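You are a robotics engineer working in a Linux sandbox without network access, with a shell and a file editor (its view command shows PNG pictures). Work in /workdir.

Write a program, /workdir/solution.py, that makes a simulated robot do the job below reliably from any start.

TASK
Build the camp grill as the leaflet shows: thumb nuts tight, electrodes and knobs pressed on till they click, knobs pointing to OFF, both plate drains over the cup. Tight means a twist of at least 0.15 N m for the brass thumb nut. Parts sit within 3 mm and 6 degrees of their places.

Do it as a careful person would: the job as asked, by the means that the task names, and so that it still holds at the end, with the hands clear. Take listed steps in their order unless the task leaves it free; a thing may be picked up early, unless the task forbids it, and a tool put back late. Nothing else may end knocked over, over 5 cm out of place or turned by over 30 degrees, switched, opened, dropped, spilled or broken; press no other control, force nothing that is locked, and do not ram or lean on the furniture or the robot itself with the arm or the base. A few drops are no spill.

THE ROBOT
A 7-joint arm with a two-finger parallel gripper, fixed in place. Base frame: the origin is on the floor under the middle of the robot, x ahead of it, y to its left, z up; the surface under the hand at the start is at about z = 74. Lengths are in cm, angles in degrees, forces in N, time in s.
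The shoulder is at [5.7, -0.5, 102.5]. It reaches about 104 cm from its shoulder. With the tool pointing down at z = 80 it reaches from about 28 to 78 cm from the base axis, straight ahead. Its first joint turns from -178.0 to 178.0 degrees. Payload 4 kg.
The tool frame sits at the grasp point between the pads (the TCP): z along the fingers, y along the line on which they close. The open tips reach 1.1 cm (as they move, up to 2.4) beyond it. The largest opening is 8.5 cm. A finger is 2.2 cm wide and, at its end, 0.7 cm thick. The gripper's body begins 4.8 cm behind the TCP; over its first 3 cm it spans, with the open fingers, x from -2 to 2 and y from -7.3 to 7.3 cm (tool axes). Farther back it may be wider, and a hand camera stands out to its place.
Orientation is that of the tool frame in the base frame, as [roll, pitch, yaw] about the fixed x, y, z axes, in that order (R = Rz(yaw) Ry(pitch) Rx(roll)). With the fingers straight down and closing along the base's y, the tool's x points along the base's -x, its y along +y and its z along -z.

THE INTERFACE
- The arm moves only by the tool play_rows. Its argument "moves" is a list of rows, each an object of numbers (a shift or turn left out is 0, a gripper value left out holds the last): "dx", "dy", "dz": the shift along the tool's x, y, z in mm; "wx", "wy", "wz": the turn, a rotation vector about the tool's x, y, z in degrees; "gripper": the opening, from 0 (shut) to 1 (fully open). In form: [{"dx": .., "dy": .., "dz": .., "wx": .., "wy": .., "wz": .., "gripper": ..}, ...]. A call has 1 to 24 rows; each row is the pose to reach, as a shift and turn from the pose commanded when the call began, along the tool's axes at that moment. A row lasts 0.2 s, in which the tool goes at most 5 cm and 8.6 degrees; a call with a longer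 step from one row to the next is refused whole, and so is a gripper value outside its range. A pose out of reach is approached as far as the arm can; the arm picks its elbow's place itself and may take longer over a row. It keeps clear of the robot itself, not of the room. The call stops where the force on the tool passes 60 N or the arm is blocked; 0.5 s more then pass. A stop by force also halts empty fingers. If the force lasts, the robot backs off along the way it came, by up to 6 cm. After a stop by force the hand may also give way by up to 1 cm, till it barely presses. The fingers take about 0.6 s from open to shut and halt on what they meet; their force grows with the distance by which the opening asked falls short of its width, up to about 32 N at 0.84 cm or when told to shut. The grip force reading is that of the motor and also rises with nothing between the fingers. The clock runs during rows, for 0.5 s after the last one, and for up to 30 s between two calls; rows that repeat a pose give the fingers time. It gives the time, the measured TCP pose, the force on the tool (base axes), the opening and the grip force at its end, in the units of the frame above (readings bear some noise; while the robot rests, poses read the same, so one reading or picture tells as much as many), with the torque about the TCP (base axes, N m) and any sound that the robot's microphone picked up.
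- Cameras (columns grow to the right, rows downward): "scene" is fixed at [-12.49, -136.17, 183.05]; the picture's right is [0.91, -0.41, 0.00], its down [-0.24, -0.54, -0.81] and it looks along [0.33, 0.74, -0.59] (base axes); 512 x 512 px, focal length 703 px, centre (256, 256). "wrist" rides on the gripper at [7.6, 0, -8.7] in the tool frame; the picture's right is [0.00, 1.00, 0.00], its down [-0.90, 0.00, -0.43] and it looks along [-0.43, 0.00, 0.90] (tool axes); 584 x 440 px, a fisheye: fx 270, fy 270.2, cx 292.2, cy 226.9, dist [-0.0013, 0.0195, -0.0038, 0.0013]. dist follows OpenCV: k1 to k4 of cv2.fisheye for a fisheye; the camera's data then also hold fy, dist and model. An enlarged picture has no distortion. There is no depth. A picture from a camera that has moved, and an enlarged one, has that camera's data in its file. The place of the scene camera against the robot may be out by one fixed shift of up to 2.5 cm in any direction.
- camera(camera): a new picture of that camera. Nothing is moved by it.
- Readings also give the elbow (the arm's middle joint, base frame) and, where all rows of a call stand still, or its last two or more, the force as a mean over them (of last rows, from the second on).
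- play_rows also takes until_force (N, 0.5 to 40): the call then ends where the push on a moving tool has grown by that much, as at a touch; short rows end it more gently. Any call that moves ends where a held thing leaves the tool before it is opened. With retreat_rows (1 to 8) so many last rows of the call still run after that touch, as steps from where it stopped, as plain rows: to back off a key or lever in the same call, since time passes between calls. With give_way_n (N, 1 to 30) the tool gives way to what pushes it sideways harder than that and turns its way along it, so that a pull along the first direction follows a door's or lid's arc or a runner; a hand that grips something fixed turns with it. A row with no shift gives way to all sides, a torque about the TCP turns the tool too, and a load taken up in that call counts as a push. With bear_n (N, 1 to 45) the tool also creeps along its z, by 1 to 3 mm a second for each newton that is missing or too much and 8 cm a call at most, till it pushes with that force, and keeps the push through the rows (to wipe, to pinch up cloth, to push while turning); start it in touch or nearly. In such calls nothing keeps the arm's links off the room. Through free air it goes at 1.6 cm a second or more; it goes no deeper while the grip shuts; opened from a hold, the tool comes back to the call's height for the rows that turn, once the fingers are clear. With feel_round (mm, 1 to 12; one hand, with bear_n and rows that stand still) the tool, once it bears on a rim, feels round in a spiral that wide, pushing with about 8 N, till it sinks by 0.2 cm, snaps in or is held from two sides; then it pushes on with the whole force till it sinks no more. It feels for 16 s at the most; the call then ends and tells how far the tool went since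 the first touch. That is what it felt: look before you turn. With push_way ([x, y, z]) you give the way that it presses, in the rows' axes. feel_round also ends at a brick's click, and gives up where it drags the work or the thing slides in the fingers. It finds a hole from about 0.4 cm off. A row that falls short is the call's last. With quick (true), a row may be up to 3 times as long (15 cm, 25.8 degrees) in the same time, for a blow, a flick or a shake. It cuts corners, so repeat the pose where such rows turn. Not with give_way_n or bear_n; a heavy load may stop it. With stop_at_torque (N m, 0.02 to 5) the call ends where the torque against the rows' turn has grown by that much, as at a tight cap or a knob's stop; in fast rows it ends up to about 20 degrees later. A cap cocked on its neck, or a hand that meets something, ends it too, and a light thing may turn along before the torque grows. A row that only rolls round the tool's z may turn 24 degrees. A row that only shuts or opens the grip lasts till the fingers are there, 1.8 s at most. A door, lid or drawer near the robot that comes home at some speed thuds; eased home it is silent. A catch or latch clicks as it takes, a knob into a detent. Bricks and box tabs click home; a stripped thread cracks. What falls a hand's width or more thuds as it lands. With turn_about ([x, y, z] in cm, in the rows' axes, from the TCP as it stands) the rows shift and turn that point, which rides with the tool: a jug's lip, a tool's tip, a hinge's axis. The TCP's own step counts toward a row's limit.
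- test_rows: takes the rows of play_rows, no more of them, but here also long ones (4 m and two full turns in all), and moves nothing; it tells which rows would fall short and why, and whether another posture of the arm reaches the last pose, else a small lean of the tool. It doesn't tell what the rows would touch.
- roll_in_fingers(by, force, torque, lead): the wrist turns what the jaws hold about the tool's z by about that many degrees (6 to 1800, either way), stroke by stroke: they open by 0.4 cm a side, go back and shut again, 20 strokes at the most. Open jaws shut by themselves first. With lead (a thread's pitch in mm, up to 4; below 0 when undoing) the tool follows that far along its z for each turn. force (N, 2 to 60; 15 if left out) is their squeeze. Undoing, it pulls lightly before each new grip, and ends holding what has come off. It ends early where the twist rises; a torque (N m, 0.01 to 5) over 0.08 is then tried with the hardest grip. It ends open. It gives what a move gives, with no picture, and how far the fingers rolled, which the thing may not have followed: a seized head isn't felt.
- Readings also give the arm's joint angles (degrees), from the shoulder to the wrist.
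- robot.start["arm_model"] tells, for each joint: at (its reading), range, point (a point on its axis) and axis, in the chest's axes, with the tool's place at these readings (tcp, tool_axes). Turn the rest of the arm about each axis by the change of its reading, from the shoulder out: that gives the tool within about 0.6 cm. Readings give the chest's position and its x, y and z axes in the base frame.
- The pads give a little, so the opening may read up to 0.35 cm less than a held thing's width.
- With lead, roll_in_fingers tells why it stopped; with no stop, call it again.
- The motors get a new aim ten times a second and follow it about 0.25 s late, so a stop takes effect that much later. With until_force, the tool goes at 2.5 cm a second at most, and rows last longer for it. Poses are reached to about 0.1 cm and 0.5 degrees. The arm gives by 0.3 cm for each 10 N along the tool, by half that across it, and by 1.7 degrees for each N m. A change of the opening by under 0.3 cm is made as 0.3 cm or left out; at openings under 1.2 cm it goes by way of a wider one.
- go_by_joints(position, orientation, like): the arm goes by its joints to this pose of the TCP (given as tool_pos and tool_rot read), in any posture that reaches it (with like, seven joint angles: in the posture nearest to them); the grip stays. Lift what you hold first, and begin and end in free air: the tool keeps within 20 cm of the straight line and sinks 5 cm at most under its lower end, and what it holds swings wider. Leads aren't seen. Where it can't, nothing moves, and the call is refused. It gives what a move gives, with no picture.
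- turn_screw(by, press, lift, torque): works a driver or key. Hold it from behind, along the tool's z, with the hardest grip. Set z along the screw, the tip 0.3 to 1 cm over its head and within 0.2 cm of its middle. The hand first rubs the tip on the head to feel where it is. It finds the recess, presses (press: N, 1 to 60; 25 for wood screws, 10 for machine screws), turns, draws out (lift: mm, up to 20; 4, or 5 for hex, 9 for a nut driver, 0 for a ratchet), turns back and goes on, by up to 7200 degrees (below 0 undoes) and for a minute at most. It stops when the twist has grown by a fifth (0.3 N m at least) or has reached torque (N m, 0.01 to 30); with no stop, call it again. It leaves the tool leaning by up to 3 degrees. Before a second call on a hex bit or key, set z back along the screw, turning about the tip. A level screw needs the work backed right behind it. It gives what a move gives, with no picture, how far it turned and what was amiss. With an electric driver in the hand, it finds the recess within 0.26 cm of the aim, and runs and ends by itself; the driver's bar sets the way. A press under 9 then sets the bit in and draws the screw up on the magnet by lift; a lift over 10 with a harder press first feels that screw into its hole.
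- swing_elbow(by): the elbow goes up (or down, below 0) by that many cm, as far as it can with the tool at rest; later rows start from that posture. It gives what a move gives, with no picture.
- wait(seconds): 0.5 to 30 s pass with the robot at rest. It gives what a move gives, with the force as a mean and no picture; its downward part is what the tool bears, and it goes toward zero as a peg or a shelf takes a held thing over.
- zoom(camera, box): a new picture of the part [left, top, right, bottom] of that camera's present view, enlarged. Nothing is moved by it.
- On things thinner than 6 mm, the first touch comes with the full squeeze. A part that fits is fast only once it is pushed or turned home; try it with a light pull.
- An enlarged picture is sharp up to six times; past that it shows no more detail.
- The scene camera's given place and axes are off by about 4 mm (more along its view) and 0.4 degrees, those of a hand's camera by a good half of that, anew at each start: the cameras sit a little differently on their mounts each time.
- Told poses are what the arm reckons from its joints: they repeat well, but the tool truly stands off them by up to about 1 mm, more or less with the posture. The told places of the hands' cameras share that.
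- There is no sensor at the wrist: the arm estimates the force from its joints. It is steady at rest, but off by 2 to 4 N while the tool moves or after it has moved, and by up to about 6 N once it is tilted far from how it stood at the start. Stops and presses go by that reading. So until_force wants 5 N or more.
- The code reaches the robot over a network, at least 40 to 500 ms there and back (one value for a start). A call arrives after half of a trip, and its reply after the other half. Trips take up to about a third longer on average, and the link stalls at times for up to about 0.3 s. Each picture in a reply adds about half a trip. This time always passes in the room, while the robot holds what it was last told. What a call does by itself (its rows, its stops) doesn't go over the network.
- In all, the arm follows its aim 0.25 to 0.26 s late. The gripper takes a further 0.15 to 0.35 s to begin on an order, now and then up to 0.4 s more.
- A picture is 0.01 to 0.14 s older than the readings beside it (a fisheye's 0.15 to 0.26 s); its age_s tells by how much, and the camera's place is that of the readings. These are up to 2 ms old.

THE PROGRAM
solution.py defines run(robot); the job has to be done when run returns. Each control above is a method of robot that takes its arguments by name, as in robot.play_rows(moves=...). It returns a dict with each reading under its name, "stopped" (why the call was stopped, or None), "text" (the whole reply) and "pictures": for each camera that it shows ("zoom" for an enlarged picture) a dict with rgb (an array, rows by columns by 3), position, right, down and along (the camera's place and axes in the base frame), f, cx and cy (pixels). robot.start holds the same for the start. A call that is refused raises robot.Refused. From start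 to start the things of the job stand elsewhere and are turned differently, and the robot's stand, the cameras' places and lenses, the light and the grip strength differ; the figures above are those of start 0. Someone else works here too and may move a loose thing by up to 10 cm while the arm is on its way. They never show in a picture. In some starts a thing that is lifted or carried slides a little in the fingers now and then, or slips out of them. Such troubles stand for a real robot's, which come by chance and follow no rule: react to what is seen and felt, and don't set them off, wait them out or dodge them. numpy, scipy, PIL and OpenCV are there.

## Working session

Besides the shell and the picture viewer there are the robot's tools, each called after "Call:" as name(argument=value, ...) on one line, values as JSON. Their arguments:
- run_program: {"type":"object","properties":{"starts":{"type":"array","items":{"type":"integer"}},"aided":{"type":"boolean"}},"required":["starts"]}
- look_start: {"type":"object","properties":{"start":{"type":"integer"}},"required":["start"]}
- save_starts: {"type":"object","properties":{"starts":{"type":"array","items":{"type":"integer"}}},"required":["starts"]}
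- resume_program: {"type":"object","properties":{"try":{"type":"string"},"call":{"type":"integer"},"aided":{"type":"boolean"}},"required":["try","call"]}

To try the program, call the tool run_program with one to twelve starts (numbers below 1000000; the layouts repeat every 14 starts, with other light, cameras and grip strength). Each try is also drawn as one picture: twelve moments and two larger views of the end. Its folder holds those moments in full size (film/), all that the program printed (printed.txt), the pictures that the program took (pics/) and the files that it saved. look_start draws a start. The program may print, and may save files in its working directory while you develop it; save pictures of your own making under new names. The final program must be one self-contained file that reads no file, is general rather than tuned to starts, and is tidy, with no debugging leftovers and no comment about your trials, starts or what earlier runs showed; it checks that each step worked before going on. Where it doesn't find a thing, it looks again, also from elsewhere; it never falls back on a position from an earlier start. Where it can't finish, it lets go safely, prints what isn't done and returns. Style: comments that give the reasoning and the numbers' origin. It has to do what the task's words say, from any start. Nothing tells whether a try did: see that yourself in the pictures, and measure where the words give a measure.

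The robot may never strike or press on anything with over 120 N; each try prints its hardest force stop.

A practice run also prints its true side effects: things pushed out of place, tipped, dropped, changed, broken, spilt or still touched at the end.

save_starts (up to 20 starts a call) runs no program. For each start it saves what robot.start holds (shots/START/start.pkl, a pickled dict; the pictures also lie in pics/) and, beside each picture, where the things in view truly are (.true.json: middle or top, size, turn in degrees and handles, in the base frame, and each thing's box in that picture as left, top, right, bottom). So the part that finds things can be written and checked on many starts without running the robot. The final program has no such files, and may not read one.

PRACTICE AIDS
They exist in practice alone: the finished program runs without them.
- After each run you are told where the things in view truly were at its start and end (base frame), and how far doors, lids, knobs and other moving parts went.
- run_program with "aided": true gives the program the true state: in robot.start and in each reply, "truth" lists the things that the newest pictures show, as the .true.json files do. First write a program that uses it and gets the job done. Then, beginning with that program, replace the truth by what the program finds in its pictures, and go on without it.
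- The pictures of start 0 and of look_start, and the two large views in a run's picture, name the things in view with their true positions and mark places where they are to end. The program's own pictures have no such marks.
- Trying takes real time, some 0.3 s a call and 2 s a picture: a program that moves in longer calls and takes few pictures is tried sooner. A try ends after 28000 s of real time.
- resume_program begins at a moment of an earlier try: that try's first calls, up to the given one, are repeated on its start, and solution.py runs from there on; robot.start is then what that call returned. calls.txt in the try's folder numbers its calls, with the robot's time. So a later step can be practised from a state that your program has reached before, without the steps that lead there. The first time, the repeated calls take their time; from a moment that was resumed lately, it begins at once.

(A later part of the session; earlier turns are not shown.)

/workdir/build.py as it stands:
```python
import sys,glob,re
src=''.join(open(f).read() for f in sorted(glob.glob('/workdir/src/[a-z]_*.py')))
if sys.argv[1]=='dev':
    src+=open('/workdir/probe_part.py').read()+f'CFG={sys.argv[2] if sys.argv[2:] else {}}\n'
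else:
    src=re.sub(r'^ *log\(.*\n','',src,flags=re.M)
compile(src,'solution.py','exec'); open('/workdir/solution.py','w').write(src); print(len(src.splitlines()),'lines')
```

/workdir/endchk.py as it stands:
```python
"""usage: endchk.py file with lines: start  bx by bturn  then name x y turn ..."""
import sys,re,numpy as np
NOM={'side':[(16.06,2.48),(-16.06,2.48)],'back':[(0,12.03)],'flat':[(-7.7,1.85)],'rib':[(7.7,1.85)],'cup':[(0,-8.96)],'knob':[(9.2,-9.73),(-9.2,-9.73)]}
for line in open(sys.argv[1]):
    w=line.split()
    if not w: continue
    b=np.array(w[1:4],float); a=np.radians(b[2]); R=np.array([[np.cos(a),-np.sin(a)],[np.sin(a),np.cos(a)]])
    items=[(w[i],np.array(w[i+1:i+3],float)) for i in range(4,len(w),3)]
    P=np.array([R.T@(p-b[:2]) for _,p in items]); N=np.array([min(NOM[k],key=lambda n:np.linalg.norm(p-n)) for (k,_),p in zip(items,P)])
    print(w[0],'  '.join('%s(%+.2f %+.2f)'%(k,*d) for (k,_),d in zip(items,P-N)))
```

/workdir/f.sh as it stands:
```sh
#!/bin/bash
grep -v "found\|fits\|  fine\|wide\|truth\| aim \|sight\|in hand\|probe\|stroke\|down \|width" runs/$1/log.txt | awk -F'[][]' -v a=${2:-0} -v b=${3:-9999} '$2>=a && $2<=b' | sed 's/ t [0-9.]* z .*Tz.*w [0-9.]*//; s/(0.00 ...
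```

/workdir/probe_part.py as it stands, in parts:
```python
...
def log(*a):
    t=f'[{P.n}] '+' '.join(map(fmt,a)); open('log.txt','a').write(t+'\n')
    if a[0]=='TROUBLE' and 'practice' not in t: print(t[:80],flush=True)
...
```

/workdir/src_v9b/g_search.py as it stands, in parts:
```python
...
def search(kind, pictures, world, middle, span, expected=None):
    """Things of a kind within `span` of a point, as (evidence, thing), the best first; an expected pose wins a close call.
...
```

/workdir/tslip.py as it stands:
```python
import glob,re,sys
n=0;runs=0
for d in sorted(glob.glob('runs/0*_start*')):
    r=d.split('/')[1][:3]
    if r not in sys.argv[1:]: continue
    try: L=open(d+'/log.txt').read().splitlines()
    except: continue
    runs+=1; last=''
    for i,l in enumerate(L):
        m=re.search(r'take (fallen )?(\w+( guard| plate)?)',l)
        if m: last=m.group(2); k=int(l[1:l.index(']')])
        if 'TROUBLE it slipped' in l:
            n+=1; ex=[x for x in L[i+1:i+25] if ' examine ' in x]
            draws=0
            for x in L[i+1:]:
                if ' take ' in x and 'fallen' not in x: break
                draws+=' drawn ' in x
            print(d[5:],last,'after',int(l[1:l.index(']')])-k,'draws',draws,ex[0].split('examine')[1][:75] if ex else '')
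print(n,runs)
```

Call:
run_program(starts=[102,103,104,105,106,107,108,109,110,111,112,113])

```text
start 102: the program ran to its end; ended at 1339 s after 551 calls; force stops 0; side effects: none; picture: runs/050_start102/film.png
truly, at the start (base frame, cm): green fire box middle [43.0, 15.0, 77.7], turned -90.0 degrees; burner tube middle [29.0, 40.8, 75.5], turned 177.0 degrees; heat tent middle [45.1, -14.4, 75.1], turned -148.0 degrees; flat cooking plate middle [52.7, 44.5, 75.3], turned -94.0 degrees; burner tube middle [34.0, 40.5, 75.5], turned 177.0 degrees; heat tent middle [31.3, -15.1, 75.1], turned 117.0 degrees; ribbed cooking plate middle [69.2, -30.1, 75.3], turned 127.0 degrees; side wind guard middle [43.6, 63.6, 78.6], turned 7.0 degrees; side wind guard middle [44.0, 60.1, 78.6], turned 7.0 degrees; back wind guard middle [44.5, 56.6, 78.6], turned 7.0 degrees; drip cup middle [42.3, 71.1, 75.8], turned 158.0 degrees; brass thumb nut middle [32.5, -32.2, 75.0], turned -133.0 degrees; spark electrode middle [36.3, -5.7, 74.6], turned 97.0 degrees; grey gas knob middle [29.4, -25.4, 75.4], turned 29.0 degrees; brass thumb nut middle [53.0, -11.4, 75.0], turned -14.0 degrees; spark electrode middle [57.0, -4.8, 74.6], turned 129.0 degrees
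truly, at the end (base frame, cm): green fire box middle [43.0, 15.0, 77.7], turned -90.0 degrees; flat cooking plate middle [44.8, 22.7, 82.1], turned -90.0 degrees; ribbed cooking plate middle [45.0, 7.2, 82.1], turned -90.0 degrees; side wind guard middle [45.6, -1.1, 82.0], turned 180.0 degrees; side wind guard middle [45.5, 31.1, 82.0], turned 0.0 degrees; back wind guard middle [55.1, 15.1, 82.0], turned 90.0 degrees; drip cup middle [34.1, 15.0, 79.2], turned 90.0 degrees; grey gas knob middle [33.3, 24.2, 81.2], turned -91.0 degrees; grey gas knob middle [33.3, 5.8, 81.2], turned -89.0 degrees; burner block middle [31.5, 42.3, 74.7], turned -93.0 degrees; leaflet middle [74.8, 23.0, 87.3], turned -90.0 degrees
[400] TROUBLE it slipped out of the fingers t 994.80 z 80.52 F (-0.90 0.50 -1.10
The grill is built.
calls 551 real 1478 cpu 111

start 103: the program ran to its end; ended at 1256 s after 566 calls; force stops 0; side effects: none; picture: runs/050_start103/film.png
truly, at the start (base frame, cm): green fire box middle [44.1, 39.0, 77.7], turned 41.0 degrees; burner tube middle [12.2, 41.0, 75.5], turned -141.0 degrees; heat tent middle [47.9, 9.5, 75.1], turned -65.0 degrees; flat cooking plate middle [28.1, 60.3, 75.3], turned 37.0 degrees; burner tube middle [16.0, 44.2, 75.5], turned -141.0 degrees; heat tent middle [56.7, 2.8, 75.1], turned -39.0 degrees; ribbed cooking plate middle [64.3, 19.1, 75.3], turned 130.0 degrees; side wind guard middle [12.1, 76.4, 78.6], turned 27.0 degrees; side wind guard middle [13.7, 73.3, 78.6], turned 27.0 degrees; back wind guard middle [15.3, 70.2, 78.6], turned 27.0 degrees; drip cup middle [0.0, 61.6, 75.8], turned 148.0 degrees; brass thumb nut middle [88.2, 28.9, 75.0], turned -55.0 degrees; spark electrode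 middle [72.3, 30.6, 74.6], turned -89.0 degrees; grey gas knob middle [76.8, -7.0, 75.4], turned -68.0 degrees; brass thumb nut middle [61.8, 32.6, 75.0], turned 89.0 degrees; spark electrode middle [63.4, -5.0, 74.6], turned 136.0 degrees
truly, at the end (base frame, cm): green fire box middle [44.1, 39.0, 77.7], turned 41.0 degrees; flat cooking plate middle [37.0, 35.4, 82.1], turned 41.0 degrees; ribbed cooking plate middle [48.7, 45.5, 82.1], turned 41.0 degrees; side wind guard middle [30.3, 30.3, 82.0], turned -49.0 degrees; side wind guard middle [54.5, 51.3, 82.0], turned 131.0 degrees; back wind guard middle [36.2, 48.2, 82.0], turned 41.0 degrees; drip cup middle [50.0, 32.2, 79.2], turned 40.0 degrees; grey gas knob middle [57.5, 37.7, 81.2], turned 41.0 degrees; grey gas knob middle [43.5, 25.6, 81.2], turned 41.0 degrees; leaflet middle [66.6, 63.5, 87.3], turned -46.0 degrees
[52] TROUBLE the hand cannot get at the burner t 124.90 z 83.70 F (-0.10 0.50 -2
[82] TROUBLE the nut is not where it was t 194.80 z 84.32 F (-0.80 0.30 -0.70) T
The grill is built.
calls 566 real 1502 cpu 106

start 104: the program ran to its end; ended at 1181 s after 556 calls; force stops 0; side effects: none; picture: runs/050_start104/film.png
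truly, at the start (base frame, cm): green fire box middle [48.6, -6.6, 77.7], turned -90.0 degrees; burner tube middle [72.0, 14.6, 74.9], turned 1.0 degrees; heat tent middle [41.4, -28.9, 75.1], turned -90.0 degrees; flat cooking plate middle [58.8, 19.7, 75.3], turned -93.0 degrees; burner tube middle [44.7, 20.0, 75.5], turned 180.0 degrees; heat tent middle [41.2, -35.5, 75.1], turned -90.0 degrees; ribbed cooking plate middle [70.9, -41.3, 75.3], turned -95.0 degrees; side wind guard middle [59.8, 38.4, 78.6], turned -5.0 degrees; side wind guard middle [59.5, 34.9, 78.6], turned -5.0 degrees; back wind guard middle [59.3, 31.4, 78.6], turned -5.0 degrees; drip cup middle [45.4, 44.8, 75.8], turned -128.0 degrees; brass thumb nut middle [58.8, -58.4, 75.0], turned -111.0 degrees; spark electrode middle [43.2, -42.0, 74.6], turned 95.0 degrees; grey gas knob middle [36.0, -42.5, 75.4], turned 76.0 degrees; brass thumb nut middle [55.4, -34.9, 75.0], turned -167.0 degrees; spark electrode middle [46.4, -54.6, 74.6], turned -79.0 degrees
truly, at the end (base frame, cm): green fire box middle [48.6, -6.6, 77.7], turned -90.0 degrees; flat cooking plate middle [50.4, 1.0, 82.1], turned -89.0 degrees; ribbed cooking plate middle [50.4, -14.3, 82.1], turned -89.0 degrees; side wind guard middle [51.2, -22.5, 82.0], turned 0.0 degrees; side wind guard middle [50.9, 9.5, 82.0], turned 0.0 degrees; back wind guard middle [60.7, -6.6, 82.0], turned -90.0 degrees; drip cup middle [39.6, -6.7, 79.2], turned -90.0 degrees; grey gas knob middle [38.8, 2.5, 81.2], turned -89.0 degrees; grey gas knob middle [38.9, -15.9, 81.2], turned -90.0 degrees; burner block middle [42.1, 21.6, 74.7], turned -90.0 degrees; leaflet middle [88.2, -4.4, 87.3], turned -90.0 degrees; guard block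 middle [59.5, 34.7, 75.0], turned -95.0 degrees
[71] TROUBLE the fingers missed the nut t 165.10 z 77.34 F (-1.70 0.00 0.80) Tz 
[79] TROUBLE the nut is not where it was t 175.70 z 84.33 F (-1.30 -0.10 1.10) T
The grill is built.
calls 556 real 1341 cpu 110

start 105: the program ran to its end; ended at 1650 s after 698 calls; force stops 0; side effects: none; picture: runs/050_start105/film.png
truly, at the start (base frame, cm): green fire box middle [48.2, 1.7, 77.7], turned -94.0 degrees; burner tube middle [31.3, 12.1, 74.9], turned -178.0 degrees; heat tent middle [36.9, -21.5, 75.1], turned -79.0 degrees; flat cooking plate middle [56.4, 29.4, 75.3], turned -96.0 degrees; burner tube middle [36.1, 51.4, 74.9], turned -116.0 degrees; heat tent middle [34.7, -33.2, 75.1], turned 172.0 degrees; ribbed cooking plate middle [56.1, -25.5, 75.3], turned -91.0 degrees; side wind guard middle [52.5, 48.2, 78.6], turned 0.0 degrees; side wind guard middle [52.5, 44.7, 78.6], turned 0.0 degrees; back wind guard middle [52.5, 41.2, 78.6], turned 0.0 degrees; drip cup middle [36.2, 39.2, 75.8], turned -45.0 degrees; brass thumb nut middle [61.4, -54.0, 75.0], turned -100.0 degrees; spark electrode middle [45.0, -49.1, 74.6], turned 99.0 degrees; grey gas knob middle [37.3, -44.4, 75.4], turned 82.0 degrees; brass thumb nut middle [40.8, -31.0, 75.0], turned 167.0 degrees; spark electrode middle [58.5, -49.5, 74.6], turned 140.0 degrees
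truly, at the end (base frame, cm): green fire box middle [48.2, 1.7, 77.7], turned -94.0 degrees; flat cooking plate middle [50.6, 9.3, 82.1], turned -94.0 degrees; ribbed cooking plate middle [49.6, -6.1, 82.1], turned -94.0 degrees; side wind guard middle [49.5, -14.4, 82.0], turned -4.0 degrees; side wind guard middle [51.9, 17.7, 82.0], turned -4.0 degrees; back wind guard middle [60.3, 0.9, 82.0], turned 86.0 degrees; drip cup middle [39.3, 2.3, 79.2], turned -94.0 degrees; grey gas knob middle [37.9, -6.8, 81.2], turned -93.0 degrees; grey gas knob middle [39.1, 11.6, 81.2], turned -94.0 degrees; burner block middle [36.5, 27.0, 74.7], turned -90.0 degrees; leaflet middle [86.0, -4.5, 87.3], turned -88.0 degrees; guard block middle [52.5, 44.5, 75.0], turned -89.0 degrees
[36] TROUBLE it slipped out of the fingers t 104.30 z 86.50 F (-0.90 0.70 -0.10)
[148] TROUBLE it slipped out of the fingers t 392.90 z 83.21 F (0.10 -0.80 -1.00
The grill is built.
calls 698 real 1773 cpu 182

start 106: the program ran to its end; ended at 1319 s after 549 calls; force stops 0; side effects: none; picture: runs/050_start106/film.png
truly, at the start (base frame, cm): green fire box middle [49.9, -1.1, 77.7], turned -92.0 degrees; burner tube middle [47.3, 30.2, 74.9], turned -171.0 degrees; heat tent middle [37.0, -29.8, 75.1], turned -24.0 degrees; flat cooking plate middle [60.8, 27.7, 75.3], turned 177.0 degrees; burner tube middle [38.9, 30.8, 75.5], turned -172.0 degrees; heat tent middle [49.6, -53.5, 75.1], turned 178.0 degrees; ribbed cooking plate middle [53.1, -30.8, 75.3], turned -88.0 degrees; side wind guard middle [52.5, 48.2, 78.6], turned 0.0 degrees; side wind guard middle [52.5, 44.7, 78.6], turned 0.0 degrees; back wind guard middle [52.5, 41.2, 78.6], turned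 0.0 degrees; drip cup middle [54.0, 57.2, 75.8], turned -93.0 degrees; brass thumb nut middle [69.2, -26.5, 75.0], turned -17.0 degrees; spark electrode middle [62.0, -47.2, 74.6], turned 179.0 degrees; grey gas knob middle [67.5, -36.4, 75.4], turned 92.0 degrees; brass thumb nut middle [80.9, -39.7, 75.0], turned 101.0 degrees; spark electrode middle [66.2, -12.7, 74.6], turned -150.0 degrees
truly, at the end (base frame, cm): green fire box middle [49.9, -1.1, 77.7], turned -92.0 degrees; flat cooking plate middle [52.0, 6.6, 82.1], turned -92.0 degrees; ribbed cooking plate middle [51.6, -8.8, 82.1], turned -92.0 degrees; side wind guard middle [51.9, -17.3, 82.0], turned -2.0 degrees; side wind guard middle [52.9, 15.0, 82.0], turned -2.0 degrees; back wind guard middle [62.0, -1.4, 82.0], turned 88.0 degrees; drip cup middle [41.0, -0.8, 79.2], turned -92.0 degrees; grey gas knob middle [39.9, -10.0, 81.2], turned -91.0 degrees; grey gas knob middle [40.4, 8.4, 81.2], turned -92.0 degrees; leaflet middle [86.0, 4.5, 87.3], turned -88.0 degrees; burner block middle [36.3, 32.0, 74.7], turned -82.0 degrees
The grill is built.
calls 549 real 1473 cpu 89

start 107: the program ran to its end; ended at 1150 s after 538 calls; force stops 0; side effects: none; picture: runs/050_start107/film.png
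truly, at the start (base frame, cm): green fire box middle [51.6, 3.4, 77.7], turned -90.0 degrees; burner tube middle [41.6, 33.2, 75.5], turned 155.0 degrees; heat tent middle [40.2, -18.4, 75.1], turned -89.0 degrees; flat cooking plate middle [64.0, 29.8, 75.3], turned -87.0 degrees; burner tube middle [46.1, 31.0, 75.5], turned 155.0 degrees; heat tent middle [39.9, -28.8, 75.1], turned -148.0 degrees; ribbed cooking plate middle [58.0, -25.2, 75.3], turned -88.0 degrees; side wind guard middle [56.1, 58.1, 78.6], turned 14.0 degrees; side wind guard middle [56.9, 54.7, 78.6], turned 14.0 degrees; back wind guard middle [57.8, 51.4, 78.6], turned 14.0 degrees; drip cup middle [38.5, 56.0, 75.8], turned 136.0 degrees; brass thumb nut middle [59.4, -43.8, 75.0], turned -77.0 degrees; spark electrode middle [73.6, -8.9, 74.6], turned -173.0 degrees; grey gas knob middle [41.3, -45.6, 75.4], turned -25.0 degrees; brass thumb nut middle [70.8, -15.9, 75.0], turned 67.0 degrees; spark electrode middle [34.4, -5.8, 74.6], turned 28.0 degrees
truly, at the end (base frame, cm): green fire box middle [51.6, 3.4, 77.7], turned -90.0 degrees; flat cooking plate middle [53.4, 11.1, 82.1], turned -89.0 degrees; ribbed cooking plate middle [53.5, -4.3, 82.1], turned -90.0 degrees; side wind guard middle [54.2, -12.8, 82.0], turned -180.0 degrees; side wind guard middle [54.1, 19.5, 82.0], turned 0.0 degrees; back wind guard middle [63.7, 3.3, 82.0], turned 90.0 degrees; drip cup middle [42.7, 3.4, 79.2], turned 90.0 degrees; grey gas knob middle [41.9, -5.9, 81.2], turned -90.0 degrees; grey gas knob middle [41.8, 12.5, 81.2], turned -90.0 degrees; burner block middle [44.5, 33.5, 74.7], turned -116.0 degrees; leaflet middle [88.6, -6.3, 87.3], turned -89.0 degrees
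The grill is built.
calls 538 real 1314 cpu 90

start 108: the program ran to its end; ended at 1233 s after 520 calls; force stops 0; side effects: none; picture: runs/050_start108/film.png
truly, at the start (base frame, cm): green fire box middle [46.6, 3.7, 77.7], turned -85.0 degrees; burner tube middle [28.4, 12.5, 74.9], turned 1.0 degrees; heat tent middle [32.3, -21.3, 75.1], turned 173.0 degrees; flat cooking plate middle [50.7, 33.9, 75.3], turned 79.0 degrees; burner tube middle [33.8, 30.0, 75.5], turned -175.0 degrees; heat tent middle [38.5, -49.4, 75.1], turned -72.0 degrees; ribbed cooking plate middle [49.6, -24.2, 75.3], turned -96.0 degrees; side wind guard middle [47.8, 55.6, 78.6], turned 4.0 degrees; side wind guard middle [48.1, 52.2, 78.6], turned 4.0 degrees; back wind guard middle [48.4, 48.7, 78.6], turned 4.0 degrees; drip cup middle [31.5, 45.8, 75.8], turned -162.0 degrees; brass thumb nut middle [64.2, -19.2, 75.0], turned 47.0 degrees; spark electrode middle [34.1, -31.1, 74.6], turned 173.0 degrees; grey gas knob middle [30.0, -37.7, 75.4], turned -145.0 degrees; brass thumb nut middle [69.3, -34.0, 75.0], turned -68.0 degrees; spark electrode middle [73.2, -37.9, 74.6], turned 180.0 degrees
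truly, at the end (base frame, cm): green fire box middle [46.6, 3.7, 77.7], turned -85.0 degrees; flat cooking plate middle [47.8, 11.6, 82.1], turned -85.0 degrees; ribbed cooking plate middle [49.1, -3.8, 82.1], turned -85.0 degrees; side wind guard middle [47.8, 19.8, 82.0], turned -175.0 degrees; side wind guard middle [50.4, -12.1, 82.0], turned 5.0 degrees; back wind guard middle [58.7, 4.7, 82.0], turned 95.0 degrees; drip cup middle [37.8, 3.0, 79.2], turned 95.0 degrees; grey gas knob middle [36.2, 12.1, 81.2], turned -85.0 degrees; grey gas knob middle [37.7, -6.3, 81.2], turned -85.0 degrees; leaflet middle [76.6, 11.3, 87.3], turned -88.0 degrees; burner block middle [31.1, 31.3, 74.7], turned -85.0 degrees
The grill is built.
calls 520 real 1409 cpu 87

start 109: the program ran to its end; ended at 1310 s after 581 calls; force stops 0; side effects: none; picture: runs/050_start109/film.png
truly, at the start (base frame, cm): green fire box middle [54.1, 22.8, 77.7], turned -179.0 degrees; burner tube middle [33.4, 14.8, 74.9], turned 4.0 degrees; heat tent middle [35.3, 1.0, 75.1], turned -84.0 degrees; flat cooking plate middle [53.2, 46.6, 75.3], turned 85.0 degrees; burner tube middle [37.3, 47.4, 75.5], turned -173.0 degrees; heat tent middle [42.2, -33.5, 75.1], turned 68.0 degrees; ribbed cooking plate middle [54.0, -10.4, 75.3], turned -87.0 degrees; side wind guard middle [44.0, 67.1, 78.6], turned 11.0 degrees; side wind guard middle [44.6, 63.7, 78.6], turned 11.0 degrees; back wind guard middle [45.3, 60.2, 78.6], turned 11.0 degrees; drip cup middle [58.6, 72.6, 75.8], turned 79.0 degrees; brass thumb nut middle [55.7, 5.3, 75.0], turned 149.0 degrees; spark electrode middle [63.3, -32.1, 74.6], turned 134.0 degrees; grey gas knob middle [35.5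, -11.3, 75.4], turned -130.0 degrees; brass thumb nut middle [36.9, -19.9, 75.0], turned -43.0 degrees; spark electrode middle [67.8, 1.0, 74.6], turned 144.0 degrees
truly, at the end (base frame, cm): green fire box middle [54.0, 22.8, 77.7], turned -179.0 degrees; flat cooking plate middle [61.8, 21.1, 82.1], turned -179.0 degrees; ribbed cooking plate middle [46.4, 20.8, 82.1], turned -179.0 degrees; side wind guard middle [70.3, 20.7, 82.0], turned 91.0 degrees; side wind guard middle [38.2, 19.9, 82.0], turned -89.0 degrees; back wind guard middle [54.3, 10.6, 82.0], turned -179.0 degrees; drip cup middle [53.9, 31.7, 79.2], turned 2.0 degrees; grey gas knob middle [63.0, 32.7, 81.2], turned -179.0 degrees; grey gas knob middle [44.6, 32.3, 81.2], turned -178.0 degrees; burner block middle [34.6, 48.7, 74.7], turned -83.0 degrees
[52] TROUBLE the fingers met something on their way to the burner t 140.30 z 77.
[395] TROUBLE the hand cannot get at the cup t 936.60 z 84.78 F (0.00 0.40 2.00)
The grill is built.
calls 581 real 1493 cpu 113

start 110: the program ran to its end; ended at 1485 s after 664 calls; force stops 0; side effects: none; picture: runs/050_start110/film.png
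truly, at the start (base frame, cm): green fire box middle [42.8, 23.5, 77.7], turned -87.0 degrees; burner tube middle [28.8, 50.8, 75.5], turned -172.0 degrees; heat tent middle [30.3, 1.2, 75.1], turned -86.0 degrees; flat cooking plate middle [49.7, 53.9, 75.3], turned -93.0 degrees; burner tube middle [25.4, 27.9, 74.9], turned -4.0 degrees; heat tent middle [30.3, -16.8, 75.1], turned -147.0 degrees; ribbed cooking plate middle [48.3, -3.8, 75.3], turned -88.0 degrees; side wind guard middle [51.5, 76.4, 78.6], turned -24.0 degrees; side wind guard middle [50.0, 73.2, 78.6], turned -24.0 degrees; back wind guard middle [48.6, 70.0, 78.6], turned -24.0 degrees; drip cup middle [33.0, 65.9, 75.8], turned 106.0 degrees; brass thumb nut middle [59.3, -14.8, 75.0], turned -60.0 degrees; spark electrode middle [33.7, -8.4, 74.6], turned -27.0 degrees; grey gas knob middle [43.3, -29.4, 75.4], turned -107.0 degrees; brass thumb nut middle [63.8, -0.8, 75.0], turned 148.0 degrees; spark electrode middle [71.7, -19.9, 74.6], turned 84.0 degrees
truly, at the end (base frame, cm): green fire box middle [42.8, 23.5, 77.7], turned -87.0 degrees; flat cooking plate middle [44.3, 31.3, 82.1], turned -88.0 degrees; ribbed cooking plate middle [45.0, 15.8, 82.1], turned -88.0 degrees; side wind guard middle [44.5, 39.7, 82.0], turned 3.0 degrees; side wind guard middle [46.0, 7.6, 82.0], turned -178.0 degrees; back wind guard middle [54.8, 24.1, 82.0], turned 93.0 degrees; drip cup middle [33.9, 23.2, 79.2], turned 92.0 degrees; grey gas knob middle [33.5, 13.9, 81.2], turned -88.0 degrees; grey gas knob middle [32.6, 32.3, 81.2], turned -87.0 degrees; guard block middle [50.1, 73.0, 75.0], turned -114.0 degrees; burner block middle [31.2, 52.7, 74.7], turned -82.0 degrees
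[39] TROUBLE it slipped out of the fingers t 103.20 z 85.82 F (0.30 1.20 0.60) T
[77] TROUBLE it slipped out of the fingers t 214.20 z 80.52 F (-1.90 0.40 0.10) 
The grill is built.
calls 664 real 1665 cpu 189

start 111: the program ran to its end; ended at 1684 s after 738 calls; force stops 0; side effects: none; picture: runs/050_start111/film.png
truly, at the start (base frame, cm): green fire box middle [50.1, 26.4, 77.7], turned -137.0 degrees; burner tube middle [26.9, 45.8, 74.9], turned 28.0 degrees; heat tent middle [57.6, 4.8, 75.1], turned -25.0 degrees; flat cooking plate middle [38.4, 56.0, 75.3], turned 131.0 degrees; burner tube middle [36.4, 36.8, 74.9], turned 128.0 degrees; heat tent middle [61.3, -3.1, 75.1], turned -45.0 degrees; ribbed cooking plate middle [73.8, 15.7, 75.3], turned -47.0 degrees; side wind guard middle [15.5, 68.7, 78.6], turned 35.0 degrees; side wind guard middle [17.5, 65.8, 78.6], turned 35.0 degrees; back wind guard middle [19.5, 63.0, 78.6], turned 35.0 degrees; drip cup middle [10.1, 43.9, 75.8], turned 3.0 degrees; brass thumb nut middle [94.3, 2.1, 75.0], turned 116.0 degrees; spark electrode middle [84.4, 0.1, 74.6], turned -46.0 degrees; grey gas knob middle [70.2, -8.2, 75.4], turned -45.0 degrees; brass thumb nut middle [85.1, -13.8, 75.0], turned -172.0 degrees; spark electrode middle [75.9, 2.1, 74.6], turned 22.0 degrees
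truly, at the end (base frame, cm): green fire box middle [50.1, 26.4, 77.7], turned -137.0 degrees; flat cooking plate middle [57.0, 30.3, 82.1], turned -137.0 degrees; ribbed cooking plate middle [45.8, 19.7, 82.1], turned -137.0 degrees; side wind guard middle [40.0, 13.5, 82.0], turned 133.0 degrees; side wind guard middle [63.4, 35.5, 82.0], turned -47.0 degrees; back wind guard middle [58.4, 17.5, 82.0], turned -137.0 degrees; drip cup middle [44.0, 32.9, 79.2], turned -137.0 degrees; grey gas knob middle [36.7, 27.2, 81.2], turned -137.0 degrees; grey gas knob middle [50.1, 39.8, 81.2], turned -137.0 degrees; leaflet middle [74.5, 47.1, 87.3], turned -41.0 degrees
[52] TROUBLE the fingers missed the burner t 138.60 z 76.90 F (-0.40 -0.20 0.90)
[64] TROUBLE the fingers met something on their way to the burner t 164.80 z 77.
[79] TROUBLE it slipped out of the fingers t 195.90 z 81.40 F (-1.40 -1.30 -0.40
[434] TROUBLE it slipped out of the fingers t 1038.60 z 84.48 F (0.10 -0.40 -2.4
[546] TROUBLE it slipped out of the fingers t 1272.20 z 86.23 F (-1.40 -2.50 -2.
[573] TROUBLE it slipped out of the fingers t 1327.70 z 89.88 F (-0.30 -1.20 -1.
The grill is built.
calls 738 real 1842 cpu 226

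start 112: the program ran to its end; ended at 1078 s after 498 calls; force stops 0; side effects: none; picture: runs/050_start112/film.png
truly, at the start (base frame, cm): green fire box middle [43.0, 5.0, 77.7], turned -90.0 degrees; burner tube middle [26.4, 6.8, 74.9], turned -11.0 degrees; heat tent middle [33.0, -16.9, 75.1], turned -78.0 degrees; flat cooking plate middle [55.4, 33.3, 75.3], turned -84.0 degrees; burner tube middle [38.5, 33.6, 75.5], turned -176.0 degrees; heat tent middle [42.9, -46.3, 75.1], turned -10.0 degrees; ribbed cooking plate middle [66.3, -34.7, 75.3], turned 45.0 degrees; side wind guard middle [49.2, 55.3, 78.6], turned -17.0 degrees; side wind guard middle [48.2, 51.9, 78.6], turned -17.0 degrees; back wind guard middle [47.2, 48.6, 78.6], turned -17.0 degrees; drip cup middle [30.3, 54.8, 75.8], turned 116.0 degrees; brass thumb nut middle [34.9, -24.5, 75.0], turned 135.0 degrees; spark electrode middle [45.1, -15.0, 74.6], turned -176.0 degrees; grey gas knob middle [28.0, -28.6, 75.4], turned -50.0 degrees; brass thumb nut middle [61.9, 4.7, 75.0], turned -63.0 degrees; spark electrode middle [59.9, -10.3, 74.6], turned -27.0 degrees
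truly, at the end (base frame, cm): green fire box middle [43.0, 5.0, 77.7], turned -90.0 degrees; flat cooking plate middle [44.9, 12.7, 82.1], turned -90.0 degrees; ribbed cooking plate middle [44.9, -2.7, 82.1], turned -90.0 degrees; side wind guard middle [45.5, -11.2, 82.0], turned 180.0 degrees; side wind guard middle [45.5, 21.1, 82.0], turned 0.0 degrees; back wind guard middle [55.1, 5.0, 82.0], turned 90.0 degrees; drip cup middle [34.1, 5.0, 79.2], turned 90.0 degrees; grey gas knob middle [33.3, -4.2, 81.2], turned -90.0 degrees; grey gas knob middle [33.3, 14.2, 81.2], turned -91.0 degrees; burner block middle [36.0, 35.1, 74.7], turned -86.0 degrees; leaflet middle [79.0, 10.1, 87.3], turned -91.0 degrees
The grill is built.
calls 498 real 1286 cpu 92

start 113: the program ran to its end; ended at 1444 s after 574 calls; force stops 0; side effects: none; picture: runs/050_start113/film.png
truly, at the start (base frame, cm): green fire box middle [42.8, 34.2, 77.7], turned -147.0 degrees; burner tube middle [13.1, 42.8, 75.5], turned -145.0 degrees; heat tent middle [70.2, -12.4, 75.1], turned -90.0 degrees; flat cooking plate middle [28.4, 61.2, 75.3], turned -139.0 degrees; burner tube middle [17.1, 45.7, 75.5], turned -145.0 degrees; heat tent middle [59.7, -3.6, 75.1], turned -77.0 degrees; ribbed cooking plate middle [65.5, 16.9, 75.3], turned -38.0 degrees; side wind guard middle [10.1, 71.2, 78.6], turned 45.0 degrees; side wind guard middle [12.6, 68.7, 78.6], turned 45.0 degrees; back wind guard middle [15.1, 66.3, 78.6], turned 45.0 degrees; drip cup middle [3.1, 58.7, 75.8], turned 59.0 degrees; brass thumb nut middle [55.7, 3.3, 75.0], turned -36.0 degrees; spark electrode middle [49.1, 13.0, 74.6], turned -94.0 degrees; grey gas knob middle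 [87.3, 1.2, 75.4], turned -66.0 degrees; brass thumb nut middle [76.9, 7.8, 75.0], turned -74.0 degrees; spark electrode middle [73.1, 28.8, 74.6], turned -44.0 degrees
truly, at the end (base frame, cm): green fire box middle [42.8, 34.1, 77.7], turned -147.0 degrees; flat cooking plate middle [50.4, 36.8, 82.1], turned -146.0 degrees; ribbed cooking plate middle [37.4, 28.3, 82.1], turned -146.0 degrees; side wind guard middle [30.8, 23.2, 82.0], turned -57.0 degrees; side wind guard middle [57.7, 40.9, 82.0], turned 123.0 degrees; back wind guard middle [49.4, 24.1, 82.0], turned 34.0 degrees; drip cup middle [38.0, 41.6, 79.2], turned 34.0 degrees; grey gas knob middle [29.8, 37.2, 81.2], turned -147.0 degrees; grey gas knob middle [45.2, 47.3, 81.2], turned -146.0 degrees; burner block middle [14.3, 45.6, 74.7], turned -54.0 degrees
[312] TROUBLE it slipped out of the fingers t 820.20 z 77.94 F (0.80 -0.80 -1.00
The grill is built.
calls 574 real 1608 cpu 114
```

```bash
cd /workdir && cp -r src src_v10 && cat > e050.txt <<'EOF'
102 43.0 15.0 -90 side 45.6 -1.1 side 45.5 31.1 back 55.1 15.1
103 44.1 39.0 41 side 30.3 30.3 side 54.5 51.3 back 36.2 48.2
104 48.6 -6.6 -90 side 51.2 -22.5 side 50.9 9.5 back 60.7 -6.6
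105 48.2 1.7 -94 side 49.5 -14.4 side 51.9 17.7 back 60.3 0.9
106 49.9 -1.1 -92 side 51.9 -17.3 side 52.9 15.0 back 62.0 -1.4
107 51.6 3.4 -90 side 54.2 -12.8 side 54.1 19.5 back 63.7 3.3
108 46.6 3.7 -85 side 47.8 19.8 side 50.4 -12.1 back 58.7 4.7
109 54.05 22.8 -178.7 side 70.3 20.7 side 38.2 19.9 back 54.3 10.6
110 42.8 23.5 -87.5 side 44.5 39.7 side 46.0 7.6 back 54.8 24.1
111 50.1 26.4 -137 side 40.0 13.5 side 63.4 35.5 back 58.4 17.5
112 43.0 5.0 -90 side 45.5 -11.2 side 45.5 21.1 back 55.1 5.0
113 42.8 34.1 -146.6 side 30.8 23.2 side 57.7 40.9 back 49.4 24.1
EOF
python3 endchk.py e050.txt
python3 - <<'EOF'
import glob,re,numpy as np
for d in sorted(glob.glob('/workdir/runs/050_*'),key=lambda d:int(d.split('start')[1])):
    out=[]
    for l in open(d+'/log.txt'):
        m=re.search(r'check (\w+) guard \((.*?)\) \((.*?)\) (\S+)',l)
        if m:
            p=np.array(m[2].split(),float); r=np.array(m[3].split(),float)
            out.append('%s %+.1f %+.2f'%(m[1][0],r[0],p[1]-8*np.radians(r[0])))
        if 'stood' in l: out.append('UP')
    print(d[-3:],' | '.join(out))
EOF
python3 tslip.py 050 | cut -c1-160; W=170 ./f.sh 050_start111 40 125;  W=170 ./f.sh 050_start109 44 75; W=170 ./f.sh 050_start109 388 425
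```

```text
102 side(+0.04 +0.12)  side(-0.04 +0.02)  back(-0.10 +0.07)
103 side(-0.06 +0.01)  side(-0.14 -0.02)  back(+0.07 +0.10)
104 side(-0.16 +0.12)  side(-0.04 -0.18)  back(+0.00 +0.07)
105 side(-0.09 -0.06)  side(-0.16 +0.09)  back(-0.05 +0.10)
106 side(+0.06 +0.08)  side(-0.13 -0.04)  back(-0.12 +0.07)
107 side(+0.14 +0.12)  side(-0.04 +0.02)  back(+0.10 +0.07)
108 side(+0.13 +0.12)  side(+0.01 -0.07)  back(+0.06 +0.11)
109 side(-0.14 -0.01)  side(-0.15 +0.06)  back(+0.03 +0.17)
110 side(-0.05 -0.07)  side(-0.04 +0.02)  back(-0.08 -0.02)
111 side(+0.12 +0.07)  side(+0.13 -0.06)  back(-0.00 +0.14)
112 side(+0.14 +0.02)  side(-0.04 +0.02)  back(+0.00 +0.07)
113 side(-0.04 +0.01)  side(-0.12 +0.05)  back(-0.01 -0.05)
102 b -0.8 -0.12 | s -4.8 +0.47 | UP | s +0.1 -0.29 | s +3.4 -0.33 | UP | s -0.7 +0.30
103 b +0.7 +0.11 | s +0.8 -0.19 | s +0.3 -0.02
104 b +4.6 -0.58 | UP | b +0.1 +0.17 | s -1.2 +0.17 | s +0.4 +0.00
105 b -7.0 +0.63 | b -3.6 +0.50 | UP | b +0.3 -0.19 | s -0.1 -0.02 | s +3.5 -0.44 | UP | s -2.1 +0.32
106 b -4.3 +0.55 | UP | b -0.2 -0.16 | s +1.1 -0.17 | s +3.5 -0.31 | UP | s -0.9 +0.38
107 b -4.8 +0.60 | UP | b -0.1 -0.19 | s +2.0 -0.28 | s +3.8 -0.30 | UP | s +3.9 -0.22 | UP | s -0.8 +0.47 | UP | s +2.9 -0.19 | UP | s -0.8 +0.44
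108 b -4.5 +0.64 | UP | b +0.6 -0.11 | s -4.9 +0.58 | UP | s +1.0 -0.24 | s +2.6 -0.27
109 b -2.9 +0.41 | UP | b +1.7 -0.21 | s -3.5 +0.43 | UP | s +0.4 -0.27 | s -2.6 +0.36
110 b -0.1 -0.06 | s -0.1 +0.04 | s +4.0 -0.24 | UP | s +4.4 -0.23 | UP | s +4.9 -0.27 | UP | s +0.4 +0.33
111 b -3.9 +0.57 | UP | b +0.5 -0.18 | s +3.5 -0.47 | UP | s +3.5 -0.48 | UP | s -2.2 +0.30 | s -4.5 +0.52 | UP | s -4.2 +0.54 | UP | s -1.5 -0.23
112 b -0.5 -0.12 | s -3.8 +0.51 | UP | s +1.5 -0.18 | s +0.3 +0.08
113 b +0.3 -0.05 | s -4.3 +0.45 | UP | s +0.9 -0.39 | s +0.4 -0.05
050_start102 flat plate after 10 draws 0  flat plate 1.61 (52.68 44.77 75.21) (0.02 0.01 0.05) tilt 0.11
050_start105 burner after 8 draws 0  burner 0.27 (39.15 45.43 74.83) (-0.17 -0.21 0.19) tilt 146.49
050_start105 nut after 8 draws 0  nut 0.58 (45.81 -26.71 75.00) (-0.02 -0.01 0.06) tilt 91.22
050_start110 burner after 8 draws 0  burner 0.85 (34.30 46.45 75.39) (-0.04 0.01 0.03) tilt 170.89
050_start110 burner after 18 draws 0  burner 1.16 (54.92 -29.89 75.01) (-0.09 0.01 0.11) tilt 101.35
050_start111 burner after 7 draws 0  burner 1.44 (28.78 30.79 74.91) (-0.03 0.09 0.07) tilt 10.68
050_start111 knob after 8 draws 0  knob 2.03 (64.88 5.42 75.45) (0.02 0.02 0.03) tilt 0.48
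050_start111 back guard after 9 draws 3  back guard 1.00 (19.86 62.73 78.63) (-0.00 -0.01 0.04) tilt 3.41
050_start111 back guard after 7 draws 3  back guard 1.04 (43.63 46.24 74.20) (-0.01 0.01 0.03) tilt 90.19
050_start113 tent after 6 draws 0  tent 0.66 (70.29 -12.46 75.12) (0.01 0.00 0.10) tilt 0.13
10 12
[43] landed -0.06 (-0.01 -0.04)  S
[47] check burner (0.01 0.02 -0.07) (-0.18 -0.11 -0.10) 0.60
[47] take burner (24) (50.43 49.00 76.90 2.11 11.28 -11.26) -> (32.22 59.01 80.01 -11.77 -2.34 101.23)
[49] inspect burner (0.16 -0.14 0.02) (-0.13 0.36 -1.30) 0.72
[52] TROUBLE the fingers missed the burner  
[60] examine burner 0.44 (32.17 32.41 74.90) (-4.22 -4.41 -0.04) tilt 9.85
[60] take fallen burner Pinch 1.80 (51.39 40.82 76.74 -0.16 0.04 -14.52) -> (92.38 55.18 76.83 -8.99 0.37 -2.38) tilt 1.07
[64] TROUBLE the fingers met something on their way to the burner  S
[72] examine burner 1.25 (29.31 30.30 74.89) (-2.87 -2.10 -0.01) tilt 12.81
[72] take fallen burner Pinch 1.80 (52.37 39.42 77.00 -4.89 9.16 -15.95) -> (92.74 57.12 77.16 -19.22 5.51 -3.51) tilt 2.81
[79] TROUBLE it slipped out of the fingers  S
[93] examine burner 1.44 (28.78 30.79 74.91) (-0.03 0.09 0.07) tilt 10.68
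[99] examine burner 1.46 (28.78 30.79 74.87) (0.01 -0.01 -0.04) tilt 11.28
[99] take fallen burner Grasp 1.80 (52.94 39.12 76.91 5.12 -1.29 -13.13) -> (31.78 58.89 80.07 1.21 -5.88 101.67) tilt 0.00
[112] landed -0.04 (0.09 0.05)  S
[116] check burner (0.01 -0.05 0.03) (-0.12 -0.81 0.19) 0.74
[116] take nut (3 0) (-10.02 79.62 76.99 7.80 -28.97 15.07) -> (99.18 58.26 76.99 21.43 -20.99 45.60)
[119] inspect nut (-0.13 -0.05 0.00) (0.00 0.00 0.88) 0.48
[46] check burner (-0.03 -0.01 -0.05) (-0.14 -0.03 -0.10) 0.64
[46] take burner (13) (27.46 31.00 77.16 -24.30 7.58 67.24) -> (27.96 45.70 80.27 22.38 -11.14 -116.47)
[49] inspect burner (-0.12 0.01 0.01) (0.07 2.05 -1.20) 0.65
[52] TROUBLE the fingers met something on their way to the burner  S
[60] examine burner 1.40 (33.47 14.77 74.96) (0.03 -0.00 0.07) tilt 0.16
[60] take fallen burner Grasp 1.80 (26.94 30.65 77.00 -2.49 -5.52 67.15) -> (28.29 46.08 80.03 2.71 5.36 -116.80) tilt 0.00
[74] landed -0.06 (-0.03 -0.02)  S
[391] check knob (0.00 -0.00 -0.00) (-0.31 -0.45 -1.33) 0.61
[391] take cup (9 0) (53.81 88.80 77.85 20.95 -43.19 25.88) -> (-26.54 59.94 77.85 48.00 0.69 90.83)
[395] inspect cup (-0.06 0.05 0.00) (0.00 0.00 -1.09) 0.67
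[395] TROUBLE the hand cannot get at the cup  
[403] examine cup 0.52 (58.51 72.59 75.87) (-0.01 0.03 0.08) tilt 0.88
[403] take fallen cup Pinch 3.80 (53.95 89.01 77.21 18.69 -40.94 24.54) -> (-6.47 66.10 77.13 -36.19 -26.75 -53.53) tilt 0.00
```

```bash
cd /workdir && python3 build.py final && python3 lint.py | head -5 && cp solution.py final_v10.py && grep -n "log(\|brief\|sys\.\|open(\|truth" solution.py | grep -v "np.log("
```

```text
2581 lines
unused top []
unread attrs set()
unused local lambda 1777 ['tool']
undefined []
max len 146 over 140: 30 over 150: 0
```

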